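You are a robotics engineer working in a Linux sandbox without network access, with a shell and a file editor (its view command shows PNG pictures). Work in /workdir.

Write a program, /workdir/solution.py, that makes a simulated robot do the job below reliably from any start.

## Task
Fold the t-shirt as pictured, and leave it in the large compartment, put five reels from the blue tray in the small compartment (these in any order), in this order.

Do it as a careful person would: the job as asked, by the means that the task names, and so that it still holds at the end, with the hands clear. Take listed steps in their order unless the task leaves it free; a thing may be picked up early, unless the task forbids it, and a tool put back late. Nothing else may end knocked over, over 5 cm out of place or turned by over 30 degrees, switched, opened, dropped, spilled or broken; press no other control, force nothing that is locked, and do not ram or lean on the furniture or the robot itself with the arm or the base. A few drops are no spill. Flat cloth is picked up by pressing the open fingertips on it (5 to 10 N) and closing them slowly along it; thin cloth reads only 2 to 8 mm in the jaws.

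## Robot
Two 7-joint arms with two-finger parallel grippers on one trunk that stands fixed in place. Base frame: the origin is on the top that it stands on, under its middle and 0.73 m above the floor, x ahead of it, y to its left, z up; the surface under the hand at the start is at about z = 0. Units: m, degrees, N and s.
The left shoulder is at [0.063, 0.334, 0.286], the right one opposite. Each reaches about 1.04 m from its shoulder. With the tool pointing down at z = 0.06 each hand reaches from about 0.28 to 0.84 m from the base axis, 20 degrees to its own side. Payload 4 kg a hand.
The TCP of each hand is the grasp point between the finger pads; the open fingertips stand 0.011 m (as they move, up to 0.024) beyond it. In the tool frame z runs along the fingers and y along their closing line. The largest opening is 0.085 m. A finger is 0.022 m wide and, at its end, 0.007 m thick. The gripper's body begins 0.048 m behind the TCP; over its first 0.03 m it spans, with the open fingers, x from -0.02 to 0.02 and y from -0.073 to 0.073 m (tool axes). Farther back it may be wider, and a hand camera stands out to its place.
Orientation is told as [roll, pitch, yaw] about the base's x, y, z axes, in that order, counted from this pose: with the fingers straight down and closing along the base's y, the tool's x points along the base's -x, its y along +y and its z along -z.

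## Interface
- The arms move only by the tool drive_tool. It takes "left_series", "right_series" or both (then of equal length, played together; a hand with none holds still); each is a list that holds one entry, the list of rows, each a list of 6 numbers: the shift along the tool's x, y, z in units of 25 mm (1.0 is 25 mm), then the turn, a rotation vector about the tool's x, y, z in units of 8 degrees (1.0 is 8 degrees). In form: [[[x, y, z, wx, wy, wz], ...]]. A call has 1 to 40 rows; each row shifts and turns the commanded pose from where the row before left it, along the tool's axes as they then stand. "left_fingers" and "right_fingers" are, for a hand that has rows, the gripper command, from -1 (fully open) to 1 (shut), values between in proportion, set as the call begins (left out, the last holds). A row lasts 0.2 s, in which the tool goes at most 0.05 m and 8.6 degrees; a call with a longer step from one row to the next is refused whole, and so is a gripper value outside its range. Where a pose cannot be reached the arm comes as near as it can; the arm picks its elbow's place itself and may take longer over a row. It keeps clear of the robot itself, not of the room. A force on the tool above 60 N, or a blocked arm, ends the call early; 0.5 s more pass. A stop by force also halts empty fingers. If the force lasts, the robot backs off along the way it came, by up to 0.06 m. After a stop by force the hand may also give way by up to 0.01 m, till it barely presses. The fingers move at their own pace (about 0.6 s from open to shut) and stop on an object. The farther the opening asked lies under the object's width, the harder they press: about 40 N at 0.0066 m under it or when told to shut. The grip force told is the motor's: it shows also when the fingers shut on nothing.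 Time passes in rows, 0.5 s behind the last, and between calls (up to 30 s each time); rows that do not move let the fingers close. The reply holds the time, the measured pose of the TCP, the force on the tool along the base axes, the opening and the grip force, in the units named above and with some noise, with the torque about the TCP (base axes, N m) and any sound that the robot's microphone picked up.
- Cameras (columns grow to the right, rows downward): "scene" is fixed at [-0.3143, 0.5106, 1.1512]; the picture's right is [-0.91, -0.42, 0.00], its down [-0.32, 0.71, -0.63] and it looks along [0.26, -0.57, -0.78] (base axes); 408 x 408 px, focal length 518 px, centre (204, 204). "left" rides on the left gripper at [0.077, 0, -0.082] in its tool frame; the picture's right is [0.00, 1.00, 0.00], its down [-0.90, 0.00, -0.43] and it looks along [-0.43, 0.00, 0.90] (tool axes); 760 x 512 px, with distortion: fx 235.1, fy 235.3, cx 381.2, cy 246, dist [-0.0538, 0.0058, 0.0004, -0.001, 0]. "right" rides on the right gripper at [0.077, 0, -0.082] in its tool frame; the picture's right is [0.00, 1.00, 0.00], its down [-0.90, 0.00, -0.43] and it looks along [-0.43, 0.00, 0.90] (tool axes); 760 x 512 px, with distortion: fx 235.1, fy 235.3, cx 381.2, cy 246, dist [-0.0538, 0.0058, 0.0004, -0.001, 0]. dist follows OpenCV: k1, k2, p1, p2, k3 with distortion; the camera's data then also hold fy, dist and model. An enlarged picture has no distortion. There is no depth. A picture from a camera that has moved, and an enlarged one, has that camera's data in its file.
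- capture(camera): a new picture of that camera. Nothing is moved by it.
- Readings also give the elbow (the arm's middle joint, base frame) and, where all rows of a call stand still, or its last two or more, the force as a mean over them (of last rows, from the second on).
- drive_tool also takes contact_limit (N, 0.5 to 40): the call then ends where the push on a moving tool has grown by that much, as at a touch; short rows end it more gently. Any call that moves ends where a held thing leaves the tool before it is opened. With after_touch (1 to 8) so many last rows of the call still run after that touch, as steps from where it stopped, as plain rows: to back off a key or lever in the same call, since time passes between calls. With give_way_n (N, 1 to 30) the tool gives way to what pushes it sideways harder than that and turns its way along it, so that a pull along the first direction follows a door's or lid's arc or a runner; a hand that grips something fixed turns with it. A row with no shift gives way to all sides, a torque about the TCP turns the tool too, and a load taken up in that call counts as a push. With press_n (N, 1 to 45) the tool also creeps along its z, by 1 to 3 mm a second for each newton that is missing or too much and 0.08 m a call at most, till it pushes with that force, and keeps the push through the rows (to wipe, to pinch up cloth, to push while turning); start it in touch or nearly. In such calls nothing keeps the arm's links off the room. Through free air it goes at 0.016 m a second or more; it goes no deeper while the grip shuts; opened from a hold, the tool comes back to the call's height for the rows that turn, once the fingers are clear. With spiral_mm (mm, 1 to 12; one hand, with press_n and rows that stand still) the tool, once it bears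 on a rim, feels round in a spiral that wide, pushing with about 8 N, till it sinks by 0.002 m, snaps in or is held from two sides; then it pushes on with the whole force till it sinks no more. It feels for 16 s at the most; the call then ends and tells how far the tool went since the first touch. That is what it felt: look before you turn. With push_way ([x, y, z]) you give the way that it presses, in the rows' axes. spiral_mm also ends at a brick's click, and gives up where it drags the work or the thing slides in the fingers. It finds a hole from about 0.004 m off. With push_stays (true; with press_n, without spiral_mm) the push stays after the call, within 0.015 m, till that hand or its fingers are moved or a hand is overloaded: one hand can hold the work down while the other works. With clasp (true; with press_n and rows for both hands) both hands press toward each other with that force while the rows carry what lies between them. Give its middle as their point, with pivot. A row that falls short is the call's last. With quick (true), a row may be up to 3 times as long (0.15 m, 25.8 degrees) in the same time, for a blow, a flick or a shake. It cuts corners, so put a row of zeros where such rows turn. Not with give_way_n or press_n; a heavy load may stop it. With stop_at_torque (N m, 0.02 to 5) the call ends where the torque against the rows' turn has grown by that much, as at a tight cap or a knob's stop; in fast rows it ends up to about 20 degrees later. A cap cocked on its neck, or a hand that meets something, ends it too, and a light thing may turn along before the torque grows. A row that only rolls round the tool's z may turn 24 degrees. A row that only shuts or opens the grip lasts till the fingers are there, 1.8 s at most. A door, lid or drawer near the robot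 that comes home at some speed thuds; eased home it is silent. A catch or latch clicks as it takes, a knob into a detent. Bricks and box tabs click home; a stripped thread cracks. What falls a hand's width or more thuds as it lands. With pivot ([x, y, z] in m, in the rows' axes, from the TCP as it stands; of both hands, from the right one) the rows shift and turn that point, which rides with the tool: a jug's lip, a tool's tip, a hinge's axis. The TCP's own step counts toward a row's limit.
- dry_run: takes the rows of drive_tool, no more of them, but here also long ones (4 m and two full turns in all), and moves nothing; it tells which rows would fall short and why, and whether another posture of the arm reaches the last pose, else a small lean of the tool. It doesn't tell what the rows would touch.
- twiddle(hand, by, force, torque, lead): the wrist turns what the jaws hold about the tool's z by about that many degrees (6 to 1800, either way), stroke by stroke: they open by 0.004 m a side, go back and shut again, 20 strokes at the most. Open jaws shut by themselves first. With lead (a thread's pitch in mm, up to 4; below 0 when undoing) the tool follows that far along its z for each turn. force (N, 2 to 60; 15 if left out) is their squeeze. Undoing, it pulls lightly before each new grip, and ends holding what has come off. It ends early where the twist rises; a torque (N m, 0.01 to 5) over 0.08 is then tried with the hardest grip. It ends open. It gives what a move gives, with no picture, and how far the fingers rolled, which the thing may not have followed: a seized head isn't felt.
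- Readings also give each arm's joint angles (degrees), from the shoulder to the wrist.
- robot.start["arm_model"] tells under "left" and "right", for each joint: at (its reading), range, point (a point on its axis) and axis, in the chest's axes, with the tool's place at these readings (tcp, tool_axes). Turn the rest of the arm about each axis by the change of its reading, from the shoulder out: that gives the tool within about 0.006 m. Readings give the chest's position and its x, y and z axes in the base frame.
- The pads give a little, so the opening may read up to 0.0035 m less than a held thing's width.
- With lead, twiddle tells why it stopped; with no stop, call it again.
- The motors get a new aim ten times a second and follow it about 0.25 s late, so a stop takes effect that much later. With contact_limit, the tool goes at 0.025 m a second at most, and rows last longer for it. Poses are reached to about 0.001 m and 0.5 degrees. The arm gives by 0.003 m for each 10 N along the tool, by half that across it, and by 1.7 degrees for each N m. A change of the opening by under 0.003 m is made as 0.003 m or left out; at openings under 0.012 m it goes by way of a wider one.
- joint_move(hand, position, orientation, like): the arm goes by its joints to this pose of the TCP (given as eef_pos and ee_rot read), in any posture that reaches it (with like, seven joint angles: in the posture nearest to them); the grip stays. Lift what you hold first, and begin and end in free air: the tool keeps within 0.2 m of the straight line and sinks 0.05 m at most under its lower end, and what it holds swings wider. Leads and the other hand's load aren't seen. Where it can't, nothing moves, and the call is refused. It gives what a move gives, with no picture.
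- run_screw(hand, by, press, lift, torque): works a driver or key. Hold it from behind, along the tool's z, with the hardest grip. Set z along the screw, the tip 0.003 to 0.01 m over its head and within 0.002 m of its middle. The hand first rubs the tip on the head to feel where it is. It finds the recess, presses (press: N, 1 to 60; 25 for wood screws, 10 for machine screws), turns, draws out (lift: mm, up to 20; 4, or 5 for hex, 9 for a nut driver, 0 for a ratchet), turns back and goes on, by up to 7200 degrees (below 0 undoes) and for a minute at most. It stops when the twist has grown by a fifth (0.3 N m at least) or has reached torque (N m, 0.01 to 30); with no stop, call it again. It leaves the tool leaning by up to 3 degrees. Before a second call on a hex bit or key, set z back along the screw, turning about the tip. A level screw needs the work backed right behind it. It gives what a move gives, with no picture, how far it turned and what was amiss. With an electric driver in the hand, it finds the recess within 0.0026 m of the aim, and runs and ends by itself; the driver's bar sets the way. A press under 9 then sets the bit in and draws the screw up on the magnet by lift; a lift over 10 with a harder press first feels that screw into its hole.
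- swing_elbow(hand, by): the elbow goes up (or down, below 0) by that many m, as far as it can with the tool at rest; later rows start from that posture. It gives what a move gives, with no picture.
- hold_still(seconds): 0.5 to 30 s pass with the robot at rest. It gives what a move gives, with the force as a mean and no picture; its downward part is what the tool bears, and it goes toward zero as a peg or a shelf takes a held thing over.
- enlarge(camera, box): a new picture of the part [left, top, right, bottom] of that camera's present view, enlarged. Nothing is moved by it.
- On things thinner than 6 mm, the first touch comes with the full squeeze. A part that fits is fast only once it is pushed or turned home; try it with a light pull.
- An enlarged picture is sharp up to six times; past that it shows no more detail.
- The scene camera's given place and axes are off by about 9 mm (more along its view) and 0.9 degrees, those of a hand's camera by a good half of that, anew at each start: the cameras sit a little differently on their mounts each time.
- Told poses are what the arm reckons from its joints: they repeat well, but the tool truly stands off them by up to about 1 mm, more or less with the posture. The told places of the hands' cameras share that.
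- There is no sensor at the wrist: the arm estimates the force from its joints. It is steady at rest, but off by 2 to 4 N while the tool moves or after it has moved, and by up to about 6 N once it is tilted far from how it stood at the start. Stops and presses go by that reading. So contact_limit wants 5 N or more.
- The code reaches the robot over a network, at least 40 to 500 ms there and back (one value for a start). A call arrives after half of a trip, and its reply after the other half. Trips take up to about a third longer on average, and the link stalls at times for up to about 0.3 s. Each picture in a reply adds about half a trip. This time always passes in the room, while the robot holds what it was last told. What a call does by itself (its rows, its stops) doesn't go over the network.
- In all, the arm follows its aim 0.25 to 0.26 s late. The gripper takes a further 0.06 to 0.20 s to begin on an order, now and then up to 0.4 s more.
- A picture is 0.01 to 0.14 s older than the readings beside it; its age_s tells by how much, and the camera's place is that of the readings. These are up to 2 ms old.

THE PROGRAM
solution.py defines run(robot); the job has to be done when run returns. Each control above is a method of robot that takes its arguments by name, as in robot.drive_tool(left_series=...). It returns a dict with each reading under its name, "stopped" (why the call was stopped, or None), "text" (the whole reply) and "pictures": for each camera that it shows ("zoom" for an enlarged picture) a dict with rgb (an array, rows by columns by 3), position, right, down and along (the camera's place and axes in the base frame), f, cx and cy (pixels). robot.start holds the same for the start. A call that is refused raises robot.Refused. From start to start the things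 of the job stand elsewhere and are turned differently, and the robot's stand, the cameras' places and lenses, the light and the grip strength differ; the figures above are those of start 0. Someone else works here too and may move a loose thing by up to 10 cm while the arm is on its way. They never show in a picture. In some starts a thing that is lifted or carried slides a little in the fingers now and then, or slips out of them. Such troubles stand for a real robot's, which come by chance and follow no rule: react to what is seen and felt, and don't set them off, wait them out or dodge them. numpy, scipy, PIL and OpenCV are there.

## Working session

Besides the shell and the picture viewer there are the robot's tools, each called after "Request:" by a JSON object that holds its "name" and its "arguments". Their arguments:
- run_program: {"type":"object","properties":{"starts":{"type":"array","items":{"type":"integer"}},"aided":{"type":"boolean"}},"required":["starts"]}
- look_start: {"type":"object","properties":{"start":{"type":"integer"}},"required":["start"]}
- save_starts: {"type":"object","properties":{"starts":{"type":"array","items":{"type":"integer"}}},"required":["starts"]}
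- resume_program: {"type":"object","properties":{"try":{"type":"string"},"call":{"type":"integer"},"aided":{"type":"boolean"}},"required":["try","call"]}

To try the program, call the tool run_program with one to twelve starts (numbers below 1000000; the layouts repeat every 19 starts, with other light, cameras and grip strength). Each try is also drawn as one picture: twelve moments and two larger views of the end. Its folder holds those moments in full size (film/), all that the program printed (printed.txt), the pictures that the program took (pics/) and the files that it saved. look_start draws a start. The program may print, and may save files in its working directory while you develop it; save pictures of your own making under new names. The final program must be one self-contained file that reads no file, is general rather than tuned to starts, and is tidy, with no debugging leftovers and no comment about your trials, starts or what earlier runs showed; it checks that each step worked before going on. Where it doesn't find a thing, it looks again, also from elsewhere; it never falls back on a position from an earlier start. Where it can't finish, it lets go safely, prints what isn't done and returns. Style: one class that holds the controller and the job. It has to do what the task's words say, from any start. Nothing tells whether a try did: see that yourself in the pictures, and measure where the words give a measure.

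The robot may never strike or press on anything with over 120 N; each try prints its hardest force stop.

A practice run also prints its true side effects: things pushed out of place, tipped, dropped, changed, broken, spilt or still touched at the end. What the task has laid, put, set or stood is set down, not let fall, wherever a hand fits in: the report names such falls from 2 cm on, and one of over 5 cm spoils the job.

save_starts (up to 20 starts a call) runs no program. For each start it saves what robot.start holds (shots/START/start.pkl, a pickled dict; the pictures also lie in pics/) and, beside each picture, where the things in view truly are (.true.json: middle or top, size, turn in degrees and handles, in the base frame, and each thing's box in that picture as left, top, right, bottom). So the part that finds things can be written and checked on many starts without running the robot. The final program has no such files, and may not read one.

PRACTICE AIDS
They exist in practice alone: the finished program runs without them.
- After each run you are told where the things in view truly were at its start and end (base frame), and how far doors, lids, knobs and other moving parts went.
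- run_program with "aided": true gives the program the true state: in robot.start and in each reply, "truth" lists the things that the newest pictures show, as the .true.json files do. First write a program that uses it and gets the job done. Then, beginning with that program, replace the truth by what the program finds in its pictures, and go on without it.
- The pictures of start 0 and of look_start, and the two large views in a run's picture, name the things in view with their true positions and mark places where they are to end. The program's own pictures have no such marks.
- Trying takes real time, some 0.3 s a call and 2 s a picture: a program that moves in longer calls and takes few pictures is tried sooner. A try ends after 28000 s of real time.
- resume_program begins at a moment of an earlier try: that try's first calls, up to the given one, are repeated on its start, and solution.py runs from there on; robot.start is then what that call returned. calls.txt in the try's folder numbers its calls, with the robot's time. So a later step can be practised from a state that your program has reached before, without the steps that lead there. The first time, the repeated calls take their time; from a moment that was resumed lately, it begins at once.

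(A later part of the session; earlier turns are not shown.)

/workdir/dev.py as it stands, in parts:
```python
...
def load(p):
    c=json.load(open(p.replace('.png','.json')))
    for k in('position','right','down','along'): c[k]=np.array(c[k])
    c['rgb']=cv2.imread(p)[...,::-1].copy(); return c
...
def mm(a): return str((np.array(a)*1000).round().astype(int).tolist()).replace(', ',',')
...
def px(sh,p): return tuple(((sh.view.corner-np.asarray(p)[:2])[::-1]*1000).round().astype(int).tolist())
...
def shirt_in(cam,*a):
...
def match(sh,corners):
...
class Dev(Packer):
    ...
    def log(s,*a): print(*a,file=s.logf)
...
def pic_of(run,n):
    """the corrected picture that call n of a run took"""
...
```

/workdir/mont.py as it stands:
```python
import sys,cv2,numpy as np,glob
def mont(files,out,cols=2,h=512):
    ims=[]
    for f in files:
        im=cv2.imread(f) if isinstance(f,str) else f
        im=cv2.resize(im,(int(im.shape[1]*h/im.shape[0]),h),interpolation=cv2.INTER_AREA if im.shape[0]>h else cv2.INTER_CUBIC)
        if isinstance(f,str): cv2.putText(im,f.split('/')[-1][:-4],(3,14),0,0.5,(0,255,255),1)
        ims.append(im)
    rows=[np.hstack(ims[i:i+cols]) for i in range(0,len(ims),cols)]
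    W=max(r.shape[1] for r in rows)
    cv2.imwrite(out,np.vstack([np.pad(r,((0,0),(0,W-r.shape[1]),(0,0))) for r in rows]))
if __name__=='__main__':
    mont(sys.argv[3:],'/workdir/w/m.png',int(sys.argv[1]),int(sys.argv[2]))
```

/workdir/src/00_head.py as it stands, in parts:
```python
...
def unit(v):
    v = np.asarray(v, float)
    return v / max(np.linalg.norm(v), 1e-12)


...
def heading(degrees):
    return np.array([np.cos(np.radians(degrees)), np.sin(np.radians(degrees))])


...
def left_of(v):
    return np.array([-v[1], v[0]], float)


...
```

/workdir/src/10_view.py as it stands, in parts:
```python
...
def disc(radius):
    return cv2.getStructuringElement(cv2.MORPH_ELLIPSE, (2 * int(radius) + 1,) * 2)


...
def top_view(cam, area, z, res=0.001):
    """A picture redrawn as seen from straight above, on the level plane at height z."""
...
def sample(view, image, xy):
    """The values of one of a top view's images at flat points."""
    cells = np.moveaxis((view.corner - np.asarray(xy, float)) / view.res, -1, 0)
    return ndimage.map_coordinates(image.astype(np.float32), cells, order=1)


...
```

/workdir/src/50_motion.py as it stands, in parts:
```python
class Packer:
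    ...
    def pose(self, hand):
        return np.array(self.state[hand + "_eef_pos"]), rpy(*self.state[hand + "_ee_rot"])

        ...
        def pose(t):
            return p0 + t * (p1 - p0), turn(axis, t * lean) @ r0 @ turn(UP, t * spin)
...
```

```bash
cd /workdir && cat > data.py <<'E'
from dev import *
from mont import mont
_x,_y=np.meshgrid(np.arange(WALL,0,-0.001),np.arange(0.42,-0.75,-0.001),indexing='ij'); _xy=np.dstack([_x,_y])
def records(*files):
    out=[]
    for f in files:
        for d in pickle.load(open('/workdir/w/'+f,'rb')):
            un=lambda a:np.unpackbits(a)[:d['shape'][0]*d['shape'][1]].reshape(d['shape'])>0
            mask=un(d['mask']); view=SimpleNamespace(res=0.001,corner=np.array([WALL,0.42]),xy=_xy)
            d['sh']=SimpleNamespace(view=view,mask=mask,pale=un(d['pale']),border=d['border'],normals=d['normals'],middle=_xy[mask].mean(0),area=mask.sum()/1e6)
            d['tag']=f"{d['run'][1:3]}.{d['run'].split('start')[1]}.{d['n']}"; out.append(d)
    return out
NAMES=['hB','hA','sA','sB','nk']
def label(d,p,r=0.035):
    dist=np.linalg.norm(d['S'][:,:2]-p,axis=1); return '+'.join(NAMES[k] for k in np.argsort(dist) if dist[k]<r) or '--'
def tile(d,marks=(),text=''):
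    im=cv2.imdecode(d['jpg'],1)
    for p,col in marks: cv2.circle(im,px(d['sh'],p),11,col,4)
    for k,p in enumerate(d['S'][:4]): cv2.putText(im,NAMES[k],px(d['sh'],p),0,0.9,(255,255,255),2)
    im=im[20:470,270:870].copy(); im[:,:4]=0; cv2.putText(im,d['tag']+' '+text,(8,440),0,1.15,(255,0,0),3); return im
E
cat > t_tips.py <<'E'
from data import *
R=[d for d in records('d25.pkl','d26.pkl') if d['step'] in('shake_out','take_sleeves','lay_by_sleeves')]
def corners(sh):
    share=sample(sh.view,cv2.filter2D(sh.mask.astype(np.float32),-1,disc(35)/disc(35).sum()),sh.border)
    out=[]
    for k in np.argsort(share):
        if share[k]<0.4 and all(np.linalg.norm(sh.border[k]-p)>0.05 for p,_ in out): out.append((sh.border[k],share[k]))
    return out
ims=[]
for d in R:
    sh=d['sh']; pose,share=match(sh,HEM)
    if share>0.85 and sh.area>0.1: continue
    C=corners(sh); free=[c for c in C if c[0][0]<0.5]
    L,Rr=(sh.border[np.argmax(sh.border@heading(a))] for a in(60,-60))
    if not free: print(d['tag'],'none'); ims.append(tile(d)); continue
    tip,s=min(free,key=lambda c:c[1]+0.7*c[0][0])
    hull=cv2.convexHull(sh.border.astype(np.float32))
    def notch(a,b):
        u=unit(b-a); n=left_of(u); n=n*np.sign(n@(sh.middle-a)); t=np.linspace(0.03,0.2,35); pts=a+t[:,None,None]*u+np.arange(0,0.1,0.001)[:,None]*n
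        return np.argmax(sample(sh.view,sh.mask,pts)>0.5,1).max()
    print(f"{d['tag']:10} tip {label(d,tip):6} {s:.2f} {mm(tip):12} L {label(d,L,0.05):6} {np.linalg.norm(L-tip):.3f} n{notch(tip,L):3} R {label(d,Rr,0.05):6} {np.linalg.norm(Rr-tip):.3f} n{notch(tip,Rr):3} H {share:.2f} {pose[2]:.0f} A {sh.area:.3f}")
    ims.append(tile(d,[(tip,(0,255,0))]))
print(len(ims)); mont(ims[:60],'w/m.png',8,180); mont(ims[60:],'w/m2.png',8,180)
E
python t_tips.py
```

```text
23.19.71   tip sB     0.30 [250,-273]   L sA     0.467 n  0 R --     0.340 n 38 H 0.66 -179 A 0.100
23.19.165  tip sA     0.31 [265,-27]    L hA     0.342 n 55 R sB     0.505 n  0 H 0.63 14 A 0.108
23.21.71   tip sB     0.29 [264,-293]   L sA     0.480 n  0 R hB     0.333 n 46 H 0.65 84 A 0.102
23.21.121  tip sB     0.30 [306,-226]   L sA     0.414 n  0 R hB     0.320 n 35 H 0.68 -177 A 0.079
23.21.155  tip sA     0.29 [271,-237]   L --     0.424 n  0 R hA     0.345 n 58 H 0.63 -17 A 0.088
23.22.71   tip hA     0.32 [376,-120]   L hB     0.294 n  5 R sA     0.354 n  5 H 0.74 33 A 0.054
23.22.88   tip hA     0.32 [380,-147]   L hB     0.297 n  1 R sA     0.322 n  0 H 0.65 -177 A 0.058
23.22.98   tip hB     0.28 [425,61]     L sB     0.147 n 50 R sA     0.468 n  0 H 0.65 -178 A 0.050
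23.22.125  tip --     0.39 [389,-55]    L sB     0.235 n  9 R sA     0.393 n  0 H 0.64 176 A 0.063
23.23.70   tip sB     0.30 [336,24]     L --     0.256 n 31 R sA     0.489 n  0 H 0.72 -181 A 0.086
23.23.80   tip hB     0.27 [269,-10]    L sB     0.316 n 53 R sA     0.490 n  0 H 0.66 -181 A 0.072
23.23.98   tip sB     0.29 [281,-15]    L hB     0.312 n 57 R sA     0.485 n  0 H 0.65 13 A 0.084
23.23.149  tip sB     0.31 [268,-38]    L hB     0.338 n 61 R sA     0.451 n  0 H 0.63 16 A 0.097
23.23.199  tip sB     0.29 [271,-26]    L hB     0.321 n 56 R sA     0.492 n  0 H 0.63 15 A 0.090
23.24.72   tip sB     0.29 [256,-274]   L sA     0.459 n  0 R hB     0.347 n 52 H 0.64 -179 A 0.098
23.24.145  tip sB     0.32 [271,-285]   L sA     0.480 n  0 R hB     0.324 n 55 H 0.64 -179 A 0.091
23.25.72   tip sA     0.30 [315,6]      L hA     0.262 n 62 R sB     0.493 n  0 H 0.62 -183 A 0.087
23.26.72   tip sB     0.31 [262,-38]    L hB     0.339 n 56 R sA     0.496 n  0 H 0.64 14 A 0.089
23.26.123  tip sA     0.29 [266,-304]   L sB     0.495 n  0 R hA     0.288 n 58 H 0.64 -12 A 0.098
23.26.200  tip sB     0.29 [270,-299]   L sA     0.489 n  0 R hB     0.326 n 60 H 0.62 -178 A 0.097
23.28.72   tip sB     0.30 [263,-35]    L hB     0.330 n 50 R sA     0.482 n  0 H 0.65 13 A 0.096
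23.28.139  tip sB     0.32 [258,-277]   L sA     0.488 n  0 R hB     0.333 n 43 H 0.64 -14 A 0.096
23.29.71   tip hA     0.32 [333,-123]   L sB     0.324 n  0 R sA     0.375 n 15 H 0.77 47 A 0.080
23.29.98   tip hB     0.30 [304,-59]    L hA     0.299 n  3 R nk     0.415 n  0 H 0.76 -63 A 0.091
23.29.116  tip sB     0.29 [306,-116]   L hB     0.340 n 18 R --     0.407 n  0 H 0.74 -179 A 0.087
23.29.159  tip hB     0.29 [332,-159]   L sB     0.346 n  1 R sA     0.349 n  1 H 0.75 -44 A 0.065
23.29.177  tip sB     0.31 [278,-16]    L hB     0.280 n 56 R sA     0.491 n  0 H 0.65 -178 A 0.091
23.30.71   tip sB     0.30 [247,-45]    L hB     0.355 n 57 R sA     0.492 n  0 H 0.66 179 A 0.096
25.31.73   tip hA     0.32 [342,-150]   L hB+sB  0.312 n  0 R sA     0.353 n 31 H 0.85 -35 A 0.061
25.31.101  tip sA     0.29 [284,-101]   L hA     0.330 n 33 R --     0.430 n  0 H 0.62 25 A 0.087
25.31.195  tip sA     0.32 [303,17]     L hA     0.276 n 55 R sB     0.490 n  0 H 0.64 8 A 0.090
25.32.213  tip hB     0.29 [303,-259]   L nk     0.433 n  0 R hA     0.309 n  0 H 0.76 64 A 0.087
25.33.94   tip sB     0.31 [273,-290]   L sA     0.461 n  0 R hB     0.322 n 56 H 0.70 -180 A 0.087
25.34.74   tip sB     0.29 [322,19]     L hB     0.257 n 48 R sA     0.493 n  0 H 0.64 177 A 0.088
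25.35.72   tip sB     0.29 [258,-276]   L sA     0.465 n  0 R hB     0.340 n 58 H 0.64 -16 A 0.100
25.36.73   tip sB     0.32 [263,-267]   L sA     0.478 n  0 R hB     0.345 n 58 H 0.63 -14 A 0.101
25.37.73   tip sB     0.30 [264,-277]   L sA     0.449 n  0 R hB     0.336 n 59 H 0.63 -15 A 0.093
25.37.177  tip sB     0.31 [302,-139]   L hB     0.350 n 12 R sA     0.381 n  0 H 0.74 -50 A 0.074
25.38.73   tip sB     0.30 [267,-263]   L sA     0.477 n  0 R hB     0.342 n 59 H 0.63 -19 A 0.087
25.39.73   tip hA     0.32 [360,-128]   L sB     0.308 n  0 R sA     0.351 n 21 H 0.71 -44 A 0.056
25.39.101  tip hB     0.32 [314,-41]    L hA     0.289 n  7 R nk     0.441 n  0 H 0.69 -67 A 0.092
25.39.129  tip sB     0.29 [332,-181]   L hB     0.354 n  6 R --     0.333 n  0 H 0.69 -179 A 0.089
25.39.157  tip hB     0.28 [303,-50]    L hA     0.297 n  1 R nk     0.441 n  0 H 0.77 -65 A 0.092
25.39.175  tip sB     0.32 [315,-112]   L hB     0.323 n 21 R --     0.395 n  0 H 0.64 23 A 0.086
25.39.207  tip hB     0.30 [353,-191]   L sB     0.348 n  9 R hA     0.311 n  0 H 0.76 -37 A 0.060
25.40.73   tip sB     0.31 [255,-261]   L sA     0.457 n  0 R hB     0.343 n 47 H 0.66 67 A 0.098
25.40.167  tip sB     0.27 [269,-305]   L sA     0.483 n  0 R hB     0.315 n 61 H 0.65 -9 A 0.101
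25.41.73   tip hA     0.29 [349,-132]   L hB+sB  0.309 n  0 R sA     0.356 n 15 H 0.65 -45 A 0.056
25.41.95   tip hA     0.32 [370,-130]   L hB+sB  0.304 n  3 R sA     0.365 n 13 H 0.75 37 A 0.053
25.41.112  tip hA     0.30 [373,-138]   L hB     0.301 n  3 R sA     0.366 n  6 H 0.63 33 A 0.055
25.41.130  tip hA     0.31 [377,-157]   L hB+sB  0.302 n  4 R sA     0.352 n 17 H 0.71 36 A 0.053
25.41.147  tip hA     0.31 [376,-102]   L hB+sB  0.291 n  5 R sA     0.362 n 17 H 0.70 33 A 0.053
25.41.164  tip hA     0.32 [357,-137]   L hB     0.308 n  0 R sA     0.360 n  0 H 0.59 -178 A 0.058
25.41.175  tip hB     0.27 [406,89]     L sB     0.160 n 98 R sA     0.517 n  0 H 0.70 -181 A 0.052
25.42.73   tip hA     0.29 [354,-104]   L hB     0.290 n  1 R sA     0.379 n  0 H 0.50 177 A 0.059
25.42.84   tip hB     0.28 [396,95]     L sB     0.169 n 52 R sA     0.523 n  0 H 0.67 -181 A 0.053
25.42.101  tip sB     0.30 [272,-55]    L hB     0.294 n 59 R sA     0.489 n  0 H 0.64 -179 A 0.089
25.42.178  tip --     0.33 [447,-212]   L hB+sB  0.325 n  2 R sA     0.225 n  0 H 0.66 176 A 0.046
25.42.188  tip --     0.33 [451,-218]   L hB+sB  0.325 n  2 R sA     0.225 n  1 H 0.66 -183 A 0.045
25.42.206  tip --     0.32 [399,-27]    L hB     0.193 n 24 R sA     0.428 n  6 H 0.62 24 A 0.048
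26.43.72   tip --     0.35 [346,-75]    L sA     0.265 n  0 R hB     0.386 n  0 H 0.63 -8 A 0.077
26.43.89   tip sA     0.30 [360,66]     L nk     0.191 n 38 R hB     0.481 n  8 H 0.58 178 A 0.080
26.43.106  tip sB     0.30 [288,-270]   L sA     0.445 n  0 R hB     0.286 n 52 H 0.60 -175 A 0.083
26.43.195  tip sA     0.32 [331,-66]    L hA     0.263 n 32 R sB     0.410 n  0 H 0.60 18 A 0.072
26.43.213  tip hA     0.26 [373,-166]   L sA     0.305 n 31 R hB+sB  0.300 n  0 H 0.58 35 A 0.051
26.43.231  tip sA     0.29 [320,-14]    L hA     0.271 n 39 R sB     0.452 n  0 H 0.61 181 A 0.073
26.44.117  tip sA     0.27 [308,-28]    L hA     0.271 n 45 R sB     0.456 n  0 H 0.60 180 A 0.076
26.45.63   tip sB     0.31 [278,-264]   L sA     0.465 n  0 R hB     0.331 n 34 H 0.65 68 A 0.087
26.45.91   tip --     0.29 [326,-228]   L --     0.401 n  0 R --     0.297 n  0 H 0.71 58 A 0.073
26.45.119  tip --     0.39 [351,-184]   L --     0.350 n  0 R hA     0.309 n  2 H 0.70 -181 A 0.080
26.45.147  tip --     0.32 [351,-230]   L --     0.402 n  0 R hB     0.268 n  0 H 0.68 -180 A 0.086
26.45.165  tip --     0.32 [377,-223]   L --     0.368 n  0 R hA     0.247 n  0 H 0.58 -178 A 0.072
26.45.182  tip sB     0.32 [341,-179]   L --     0.352 n  0 R hB     0.311 n 10 H 0.59 171 A 0.074
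26.45.221  tip hB     0.28 [318,-210]   L --     0.400 n  0 R hA     0.314 n  0 H 0.79 54 A 0.080
26.45.260  tip hA     0.31 [360,-210]   L nk     0.378 n  4 R hB     0.289 n  5 H 0.68 50 A 0.064
26.46.63   tip sB     0.31 [288,-271]   L sA     0.470 n  0 R hB     0.322 n 48 H 0.61 -16 A 0.084
26.46.91   tip sA     0.34 [348,-206]   L --     0.382 n  0 R hA     0.300 n 11 H 0.69 -180 A 0.085
26.46.108  tip sB     0.32 [336,-125]   L --     0.317 n  0 R hB     0.344 n 14 H 0.61 -43 A 0.065
26.46.126  tip sA     0.31 [333,-260]   L sB     0.432 n  0 R hA     0.277 n 35 H 0.67 -177 A 0.081
26.46.154  tip hB     0.28 [352,-249]   L --     0.407 n  0 R hA     0.269 n 16 H 0.66 -180 A 0.078
26.46.172  tip --     0.37 [385,17]     L --     0.208 n  1 R hB     0.451 n  0 H 0.72 -180 A 0.073
26.46.200  tip --     0.31 [344,-255]   L nk     0.418 n  0 R hA     0.262 n  9 H 0.68 -19 A 0.081
26.46.217  tip sA     0.29 [296,-276]   L sB     0.471 n  0 R hA     0.306 n 62 H 0.62 179 A 0.083
26.46.235  tip sB     0.32 [353,-125]   L nk     0.304 n  0 R hB+hA  0.342 n 53 H 0.67 -176 A 0.063
26.46.253  tip sA     0.31 [342,-249]   L sB     0.412 n  0 R hA     0.280 n 34 H 0.65 -180 A 0.075
26.46.270  tip --     0.23 [368,-116]   L nk     0.289 n  0 R --     0.322 n 22 H 0.79 -180 A 0.071
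26.47.63   tip sB     0.32 [281,-265]   L sA     0.475 n  0 R hB     0.320 n 43 H 0.64 67 A 0.086
26.47.73   tip hB     0.30 [255,-281]   L sA     0.429 n  0 R sB     0.336 n 36 H 0.98 -11 A 0.098
26.47.124  tip sA     0.29 [325,-12]    L hA     0.262 n 56 R sB     0.466 n  0 H 0.67 -180 A 0.081
26.47.134  tip hA     0.30 [263,13]     L sA     0.315 n 41 R sB     0.512 n  0 H 1.00 2 A 0.099
26.47.193  tip sA     0.31 [284,-29]    L hA     0.344 n 38 R sB     0.471 n  0 H 0.63 16 A 0.085
26.48.63   tip sB     0.30 [282,-272]   L sA     0.473 n  0 R hB     0.320 n 48 H 0.65 71 A 0.088
26.48.225  tip hA     0.33 [351,-216]   L --     0.389 n  0 R hB     0.283 n  0 H 0.71 177 A 0.070
26.48.241  tip sB     0.31 [296,-275]   L sA     0.440 n  0 R hB     0.314 n 56 H 0.63 -170 A 0.080
26.48.251  tip hB     0.29 [259,-277]   L sA     0.467 n  0 R sB     0.323 n 46 H 1.00 -8 A 0.100
26.49.63   tip sB     0.30 [272,-272]   L sA     0.467 n  0 R hB     0.334 n 42 H 0.64 70 A 0.083
26.49.124  tip sA     0.27 [316,-6]     L hA     0.281 n 59 R sB     0.472 n  0 H 0.65 181 A 0.077
26.49.213  tip sA     0.33 [320,-30]    L hA     0.279 n 48 R sB     0.449 n  0 H 0.65 14 A 0.071
26.50.63   tip sB     0.31 [287,-268]   L sA     0.466 n  0 R hB     0.319 n 34 H 0.60 -180 A 0.083
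26.50.102  tip --     0.32 [358,-286]   L nk     0.435 n  0 R hB     0.242 n  3 H 0.69 -179 A 0.082
26.50.119  tip --     0.34 [361,-76]    L sA     0.260 n  3 R hB     0.367 n  0 H 0.66 -176 A 0.073
26.50.129  tip hB     0.24 [392,-403]   L sA     0.490 n  0 R sB     0.183 n 47 H 0.67 -179 A 0.054
26.50.147  tip --     0.30 [371,-7]     L --     0.232 n  0 R hB     0.437 n 21 H 0.73 -181 A 0.088
26.50.164  tip sB     0.30 [314,-257]   L sA     0.451 n  0 R hB     0.297 n 42 H 0.66 -19 A 0.078
26.50.181  tip --     0.33 [356,-267]   L --     0.405 n  0 R hB     0.238 n 17 H 0.64 -185 A 0.073
26.50.198  tip sB     0.31 [327,-264]   L sA     0.451 n  0 R hB     0.282 n 35 H 0.62 -20 A 0.075
26.50.215  tip --     0.30 [358,-258]   L --     0.393 n  0 R hB     0.247 n  8 H 0.57 -173 A 0.076
26.50.232  tip sB     0.29 [346,-266]   L sA     0.432 n  0 R hB     0.273 n 31 H 0.66 -19 A 0.073
26.50.249  tip sB     0.33 [338,-161]   L --     0.321 n  0 R hB     0.320 n  1 H 0.59 60 A 0.076
26.50.266  tip sB     0.31 [328,-284]   L sA     0.430 n  0 R hB     0.275 n 46 H 0.63 -16 A 0.078
26.51.63   tip sB     0.32 [292,-263]   L sA     0.428 n  0 R hB     0.319 n 47 H 0.62 -177 A 0.083
26.51.80   tip sB     0.31 [340,-132]   L --     0.318 n  0 R hB     0.345 n  1 H 0.60 -183 A 0.078
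26.51.97   tip sB     0.31 [304,-268]   L sA     0.454 n  0 R hB     0.299 n 34 H 0.61 -20 A 0.073
26.51.125  tip --     0.32 [364,-289]   L nk     0.438 n  0 R hB     0.230 n 10 H 0.67 177 A 0.082
26.51.142  tip sB     0.31 [302,-269]   L sA     0.460 n  0 R hB     0.305 n 54 H 0.62 -16 A 0.076
26.51.192  tip hA+sB  0.33 [359,-182]   L --     0.359 n  0 R hB     0.311 n  0 H 0.65 44 A 0.075
26.51.231  tip sA     0.31 [345,-111]   L nk     0.288 n  0 R hA     0.339 n 52 H 0.66 -176 A 0.065
26.51.253  tip sB     0.30 [296,-251]   L sA     0.451 n  0 R hB     0.318 n 53 H 0.60 -19 A 0.084
26.52.73   tip hB     0.29 [345,-124]   L hA+sA  0.313 n  0 R sB     0.355 n 23 H 0.74 -43 A 0.058
26.52.91   tip sB     0.29 [315,-55]    L hB     0.297 n 39 R sA     0.431 n  0 H 0.65 16 A 0.087
26.52.140  tip --     0.27 [391,-229]   L --     0.371 n  0 R hB     0.241 n 20 H 0.59 -175 A 0.063
26.52.168  tip sA     0.29 [295,-259]   L sB     0.457 n  0 R hA     0.302 n 61 H 0.61 -180 A 0.091
26.52.217  tip hA     0.31 [350,-187]   L sA     0.368 n 12 R hB     0.311 n  0 H 0.81 46 A 0.068
26.52.234  tip --     0.31 [356,-201]   L --     0.380 n  0 R hB     0.290 n 15 H 0.62 -181 A 0.071
26.53.63   tip sB     0.30 [272,-266]   L sA     0.445 n  0 R hB     0.314 n 48 H 0.62 70 A 0.091
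26.53.73   tip hB     0.27 [263,-268]   L sA     0.453 n  0 R sB     0.324 n 47 H 0.98 -9 A 0.098
26.53.166  tip hB     0.28 [378,-52]    L hA     0.205 n 19 R --     0.393 n  0 H 0.64 -177 A 0.081
26.53.184  tip hA     0.27 [342,-93]    L hB     0.256 n  1 R --     0.396 n  0 H 0.63 -174 A 0.077
26.53.212  tip hB     0.31 [348,-91]    L hA     0.287 n  1 R --     0.382 n  0 H 0.75 -179 A 0.074
26.53.230  tip sB     0.33 [332,-126]   L hB     0.317 n  4 R --     0.364 n  0 H 0.66 -179 A 0.082
130
```

```bash
cd /workdir && sed -n '/first_hold @124/,/shake_out @142/p' runs/026_start53/log.txt | cut -c1-190 | head -60; grep -n STOP runs/026*/log.txt | cut -c1-220 | grep -v -i 'touch' | head; echo; sed -n '/fold_side @163/,/recover/p' runs/026_start47/log.txt | cut -c1-170
```

```text
>>>> first_hold @124 268s shirt [-0.866,0.500]
>>>>> pinch @124 268s {left:([0.172,-0.071,0.024],<(3, 3)>)} 0.040 0.180
#125 271s/1785 l [173,-71,55] [0,0,90] F[0,-2,0] g40.4 q[93,37,28,111,-27,37,42] 
#126 273s/1797 l [172,-72,26] [0,0,90] F[0,-1,4] g40.8 q[91,40,24,113,-30,32,44] 
   S top 45 own [[164,-175,22],[169,-123,13],[476,-166,20],[472,-111,7]] neck [585,-148,2] open 0.49
#127 274s/1817 l [173,-73,27] [0,1,90] F[1,-1,7] g4.0 q[91,40,24,113,-30,31,44] 
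   S top 45 own [[153,-171,22],[161,-119,22],[462,-161,20],[459,-107,7]] neck [573,-143,2] open 0.48
<<<< first_hold left
>>>> shake_out @127 274s left
>>>>> draw_out @127 274s left
#128 278s/1871 l [460,-212,553] [-26,32,90] F[-2,0,1] g3.6 q[73,28,42,41,-22,74,37] 
   S top 560 own [[469,-161,352],[449,-254,555],[433,-297,244],[402,-281,121]] neck [561,-207,138] open 0.14
#129 281s/1910 l [502,331,44] [0,0,90] F[-1,-2,1] g3.6 q[19,41,30,107,-32,39,119] 
   S top 45 own [[496,203,1],[499,300,37],[379,29,10],[366,-70,16]] neck [575,-25,6] open 0.43
#130 285s/1946 r [374,-150,391] [0,5,0] F[3,1,-2] g85.2 q[1,12,-33,79,3,94,145] 
   S top 46 own [[496,203,1],[499,300,38],[379,29,10],[366,-70,17]] neck [575,-25,6] open 0.43
#131 285s enlarge right
   S top 45 own [[496,203,1],[499,300,38],[379,29,10],[366,-70,17]] neck [575,-25,6] open 0.43
   shirt s131.jpg mid[471,93] area 0.065 print 0.00
#132 287s/1965 l [503,330,45] [0,0,90] F[-2,-2,1] g39.6 q[20,41,30,107,-31,39,119] 
   S top 48 own [[496,203,1],[501,304,41],[379,29,9],[366,-70,17]] neck [575,-25,6] open 0.43
#133 288s/1971 l [502,331,115] [0,0,90] F[-2,0,0] g39.6 q[24,34,36,104,-25,49,114] 
#134 291s/1976 l [451,280,299] [0,0,-180] F[0,0,0] g39.6 q[62,35,92,95,-35,87,32] 
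>>>>> set_upright @134 291s left [0.450,0.280,0.300] <(3, 3)>
<<<<< set_upright FAILED @134 joint_move was refused: it found no way there; nothing moved
<<<< shake_out FAILED @134 joint_move was refused: it found no way there; nothing moved
>>>> recover @134 291s joint_move was refused: it found no way there; nothing moved
>>>>> put_down_cloth @134 291s 
#135 292s/1978 l [451,280,299] [0,0,-180] F[0,0,0] g39.6 q[62,35,92,95,-35,87,32] 
#135 292s/1978 r [374,-150,391] [0,5,0] F[3,1,-2] g85.2 q[1,12,-33,79,3,94,145] 
#136 296s/1983 r [451,-549,301] [0,0,-180] F[3,0,0] g85.2 q[-23,19,8,83,-2,76,32] 
>>>> set_upright @136 296s left [0.450,0.280,0.300] <(3, 3)>
#137 301s/1990 lJ [451,280,299] [0,0,180] F[0,0,-1] g39.6 q[1,13,-7,93,1,74,-8] 
#138 305s/1995 l [375,-150,390] [0,5,0] F[-1,-1,0] g85.2 q[46,48,-45,23,30,115,114] 
#139 305s enlarge left
   shirt s139.jpg mid[470,94] area 0.065 print 0.00
   match 4 [0.558,0.101,-169.831] 0.72
   match 12 [0.137,0.151,-17.445] 0.50
   match 12 [0.802,0.083,-173.803] 0.53
>>>> first_hold @139 305s shirt [-0.866,0.500]
>>>>> pinch @139 305s {left:([0.469,0.306,0.024],<(3, 3)>)} 0.040 0.180
#140 308s/2005 l [468,308,56] [0,0,90] F[0,-1,0] g40.4 q[-11,37,-21,112,22,34,65] 
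   S top 43 own [[496,203,1],[502,305,39],[379,29,9],[366,-70,17]] neck [575,-25,6] open 0.43
#141 311s/2034 l [471,305,29] [-1,0,90] F[-2,0,9] g40.0 q[-9,40,-18,113,24,29,63] 
   S top 30 own [[496,203,1],[503,303,14],[379,30,10],[366,-70,17]] neck [575,-25,6] open 0.43
#142 316s/2104 l [472,305,29] [0,0,90] F[0,0,9] g4.0 q[-9,40,-18,112,24,30,63] 
   S top 31 own [[496,203,1],[490,301,16],[379,30,10],[366,-70,17]] neck [575,-25,6] open 0.42
<<<< first_hold left
>>>> shake_out @142 316s left
runs/026_start53/log.txt:199:#88 192s/1128 l [193,-296,28] [0,-15,180] F[1,0,1] g2.4 q[70,64,-2,51,-13,69,-65] STOP stopped in row 1 (left hand): the force on the tool passed its limit a
runs/026_start53/log.txt:200:#88 192s/1128 r [528,-290,27] [0,0,180] F[3,2,0] g2.4 q[1,43,-5,101,6,35,-10] STOP stopped in row 1 (left hand): the force on the tool passed its limit a

>>>> fold_side @163 384s [0.161,-0.156,0.386] 1 0.082
#164 388s/2286 l [451,280,299] [0,0,-180] F[0,4,1] g85.3 q[17,12,13,94,-3,73,-4] 
>>>>> pinch @164 388s {right:([0.182,-0.004,0.024],<(3, 3)>),left:([0.522,-0.011,0.024],<(3, 3)>)} 0.028
#165 391s/2295 l [520,-10,54] [0,0,180] F[0,0,1] g28.4 q[41,50,8,77,-8,52,-30] 
#165 391s/2295 r [181,-5,53] [0,-9,-180] F[0,1,-1] g27.7 q[44,35,-25,120,13,31,-77] 
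#166 393s/2305 l [522,-11,27] [0,0,-180] F[1,1,5] g28.4 q[40,52,8,78,-8,49,-30] 
#166 393s/2305 r [182,-4,27] [0,-9,-180] F[-1,0,4] g28.1 q[46,39,-23,120,14,27,-78] 
   S top 24 own [[163,-180,16],[159,0,12],[464,15,1],[486,-76,15]] neck [584,-156,2] open 0.69
#167 394s/2318 l [522,-12,27] [0,0,-180] F[1,0,5] g1.1 q[40,52,8,77,-8,50,-30] 
#167 394s/2318 r [182,-4,28] [0,-9,-180] F[-2,0,4] g2.5 q[45,39,-23,121,14,26,-77] 
   S top 25 own [[159,-167,11],[161,-4,11],[465,16,1],[483,-70,14]] neck [582,-149,2] open 0.69
#168 396s/2342 l [522,-80,38] [0,0,-180] F[2,2,1] g0.7 q[45,57,8,65,-8,58,-36] 
#168 396s/2342 r [182,-102,37] [0,-9,-180] F[1,1,0] g2.5 q[36,32,-22,136,15,18,-70] 
   S top 27 own [[158,-169,11],[161,-102,20],[481,1,4],[483,-71,12]] neck [582,-149,2] open 0.55
<<<< fold_side FAILED @168 the left hand has no hold of the cloth
<<< fold_sides FAILED @168 the left hand has no hold of the cloth
>>> recover @168 396s the left hand has no hold of the cloth
```

```bash
cd /workdir && sed -n '/fold_sides @84/,/^#90/p' runs/026_start53/log.txt | cut -c1-330; cat > t_gap.py <<'E'
import sys,glob,re,collections
# gaps and forces at pinches
for R in sorted(glob.glob('/workdir/runs/'+sys.argv[1])):
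    L=open(R+'/log.txt').read().split('\n'); out=[]
    for i,l in enumerate(L):
        m=re.match(r'(>+) pinch @(\d+)',l)
        if m:
            par=[k for k in L[:i] if k.startswith(m[1][:-1]+' ')][-1].split()[1]
            if par not in sys.argv[2]: continue
            n=int(m[2]); rows=[k for k in L[i:i+30] if re.match(r'#(%d|%d) '%(n+2,n+3),k)]
            out.append(f"{n}:"+'/'.join(f"{k.split()[2]}F{k.split()[5][2:-1].split(',')[2]}{k.split()[6] if k.startswith('#%d'%(n+3)) else ''}" for k in rows if k.startswith('#%d'%(n+3)) and k.split()[2] in 'lr'))
    print(R[-2:],' '.join(out))
E
python t_gap.py '026*' fold_side
```

```text
>>> fold_sides @84 182s [0.166,-0.145,-0.346]
>>>> fold_side @84 182s [0.166,-0.145,-0.346] -1 0.160
#85 187s/1096 l [449,279,299] [0,0,180] F[0,-2,0] g84.8 q[18,12,13,94,-2,73,-4] 
>>>>> pinch @85 187s {left:([0.190,-0.297,0.023],<(3, 3)>),right:([0.527,-0.290,0.024],<(3, 3)>)} 0.028
#86 189s/1101 l [189,-299,56] [0,-16,180] F[1,-1,1] g27.6 q[70,63,-2,49,-13,72,-66] 
#86 189s/1101 r [527,-290,55] [0,0,180] F[0,3,-1] g28.0 q[1,40,-5,100,5,39,-10] 
#87 191s/1114 l [192,-297,28] [0,-16,180] F[0,0,4] g27.6 q[70,65,-2,51,-13,69,-65] 
#87 191s/1114 r [527,-290,26] [0,0,180] F[2,2,5] g28.4 q[1,43,-5,101,6,34,-10] 
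   S top 21 own [[163,-308,2],[171,13,7],[491,-2,6],[483,-295,1]] neck [588,-144,2] open 0.94
#88 192s/1128 l [193,-296,28] [0,-15,180] F[1,0,1] g2.4 q[70,64,-2,51,-13,69,-65] STOP stopped in row 1 (left hand): the force on the tool passed its limit a
#88 192s/1128 r [528,-290,27] [0,0,180] F[3,2,0] g2.4 q[1,43,-5,101,6,35,-10] STOP stopped in row 1 (left hand): the force on the tool passed its limit a
   S top 22 own [[177,-307,2],[171,3,7],[491,-5,7],[482,-298,1]] neck [587,-156,2] open 0.92
#89 194s/1158 l [191,-183,36] [0,-15,180] F[0,-1,3] g2.4 q[65,51,-4,82,-13,53,-58] 
#89 194s/1158 r [528,-205,40] [0,0,180] F[3,3,2] g2.4 q[11,43,-4,98,5,38,-19] 
   S top 29 own [[173,-190,14],[171,3,7],[491,-5,7],[482,-268,1]] neck [588,-154,2] open 0.73
#90 195s/1170 r [528,-205,40] [0,0,180] F[3,3,2] g20.4 q[11,43,-4,98,5,38,-19] 
43 128:lF4g3.2/rF6g2.5 136:rF7g2.2 146:lF4g2.5/rF4g2.2 154:lF4g3.2 261:lF4g2.2/rF5g2.2 269:rF6g2.9 279:lF3g2.5/rF4g2.2 287:lF7g2.2
44 85:lF5g2.0/rF7g3.6 147:lF5g2.4/rF11g3.6 161:lF6g2.8/rF6g2.0 169:lF8g1.2
45 
46 
47 85:lF4g2.5/rF4g1.4 93:rF12g3.2 146:lF4g2.5/rF4g2.9 154:rF5g7.2 164:lF5g1.1/rF4g2.5 215:lF6g2.5/rF4g2.5 223:rF6g2.2 233:lF3g2.2/rF5g3.2 241:lF7g3.2
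48 85:lF5g1.9/rF8g3.3 93:rF3g2.2 103:lF7g3.7/rF4g2.2 111:lF6g3.0 263:lF6g2.2/rF5g3.3 271:rF6g1.5 281:lF10g3.7/rF7g2.2 289:lF5g3.3
49 85:lF3g3.3/rF6g1.5 93:rF9g2.7 146:lF6g2.7/rF2g2.4 154:rF6g2.1 164:lF2g1.5/rF6g2.1 172:lF7g2.4 235:lF4g2.7/rF4g3.3 243:rF8g3.6 253:lF4g3.3/rF6g2.4 261:lF4g3.6
50 
51 
52 
53 85:lF1g2.4/rF0g2.4 93:rF7g3.2 103:lF3g2.0/rF3g2.4 111:lF5g2.8
54 84:lF5g2.5/rF6g4.0 92:rF5g2.0 102:lF6g3.5/rF6g2.5 110:lF6g2.5
```

```bash
cd /workdir && cat > t_h.py <<'E'
import sys,re,glob
from dev import *
from mont import mont
def hp(v):
    g=v.rgb.astype(np.float32).mean(-1); g=cv2.GaussianBlur(g,(0,0),1.2); return g-cv2.GaussianBlur(g,(0,0),6)
ims=[]
for R in sorted(glob.glob('/workdir/runs/'+sys.argv[1])):
    run=R.split('/')[-1]; L=open(R+'/log.txt').read().split('\n')
    for i,l in enumerate(L):
        if not re.match(r'>+ inspect ',l): continue
        na=[int(k.split()[0][1:]) for k in L[i:] if 'enlarge' in k][0]; nb=[int(k.split()[0][1:]) for k in L[:i] if 'capture' in k][-1]
        a,b=pic_of(run,na),pic_of(run,nb); area=(0.26,0.55,-0.28,-0.03); zs=np.arange(0,0.06,0.001); sc=[]
        for z in zs:
            A,B=hp(top_view(a,area,z)),hp(top_view(b,area,z)); f=lambda x:cv2.GaussianBlur(x,(0,0),8)
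            sc.append(f(A*B)/np.sqrt(f(A*A)*f(B*B)+1e-3))
        sc=np.array(sc); h=zs[sc.argmax(0)]*1000; conf=sc.max(0); v=top_view(a,area,0.025)
        sh=dev_sh=shirt_in(a,0.02); m=sample(sh.view,sh.mask,v.xy)>0.5
        col=cv2.applyColorMap((h*255/60).astype(np.uint8),cv2.COLORMAP_JET); col[conf<0.25]=0; col[~m]//=3
        ok=m&(conf>0.25); print(run,na,'height pct 10/50/90/98',np.percentile(h[ok],[10,50,90,98]),'valid',round(ok.sum()/m.sum(),2))
        ims+=[np.vstack([v.rgb[...,::-1],col])]
mont(ims,'w/m.png',8,700)
E
python t_h.py '026*'
```

```text
026_start44 229 height pct 10/50/90/98 [24. 30. 41. 45.] valid 1.0
026_start47 302 height pct 10/50/90/98 [19. 36. 43. 46.] valid 0.96
026_start48 173 height pct 10/50/90/98 [22. 33. 38. 51.] valid 0.97
026_start54 171 height pct 10/50/90/98 [ 9. 33. 48. 59.] valid 0.96
```

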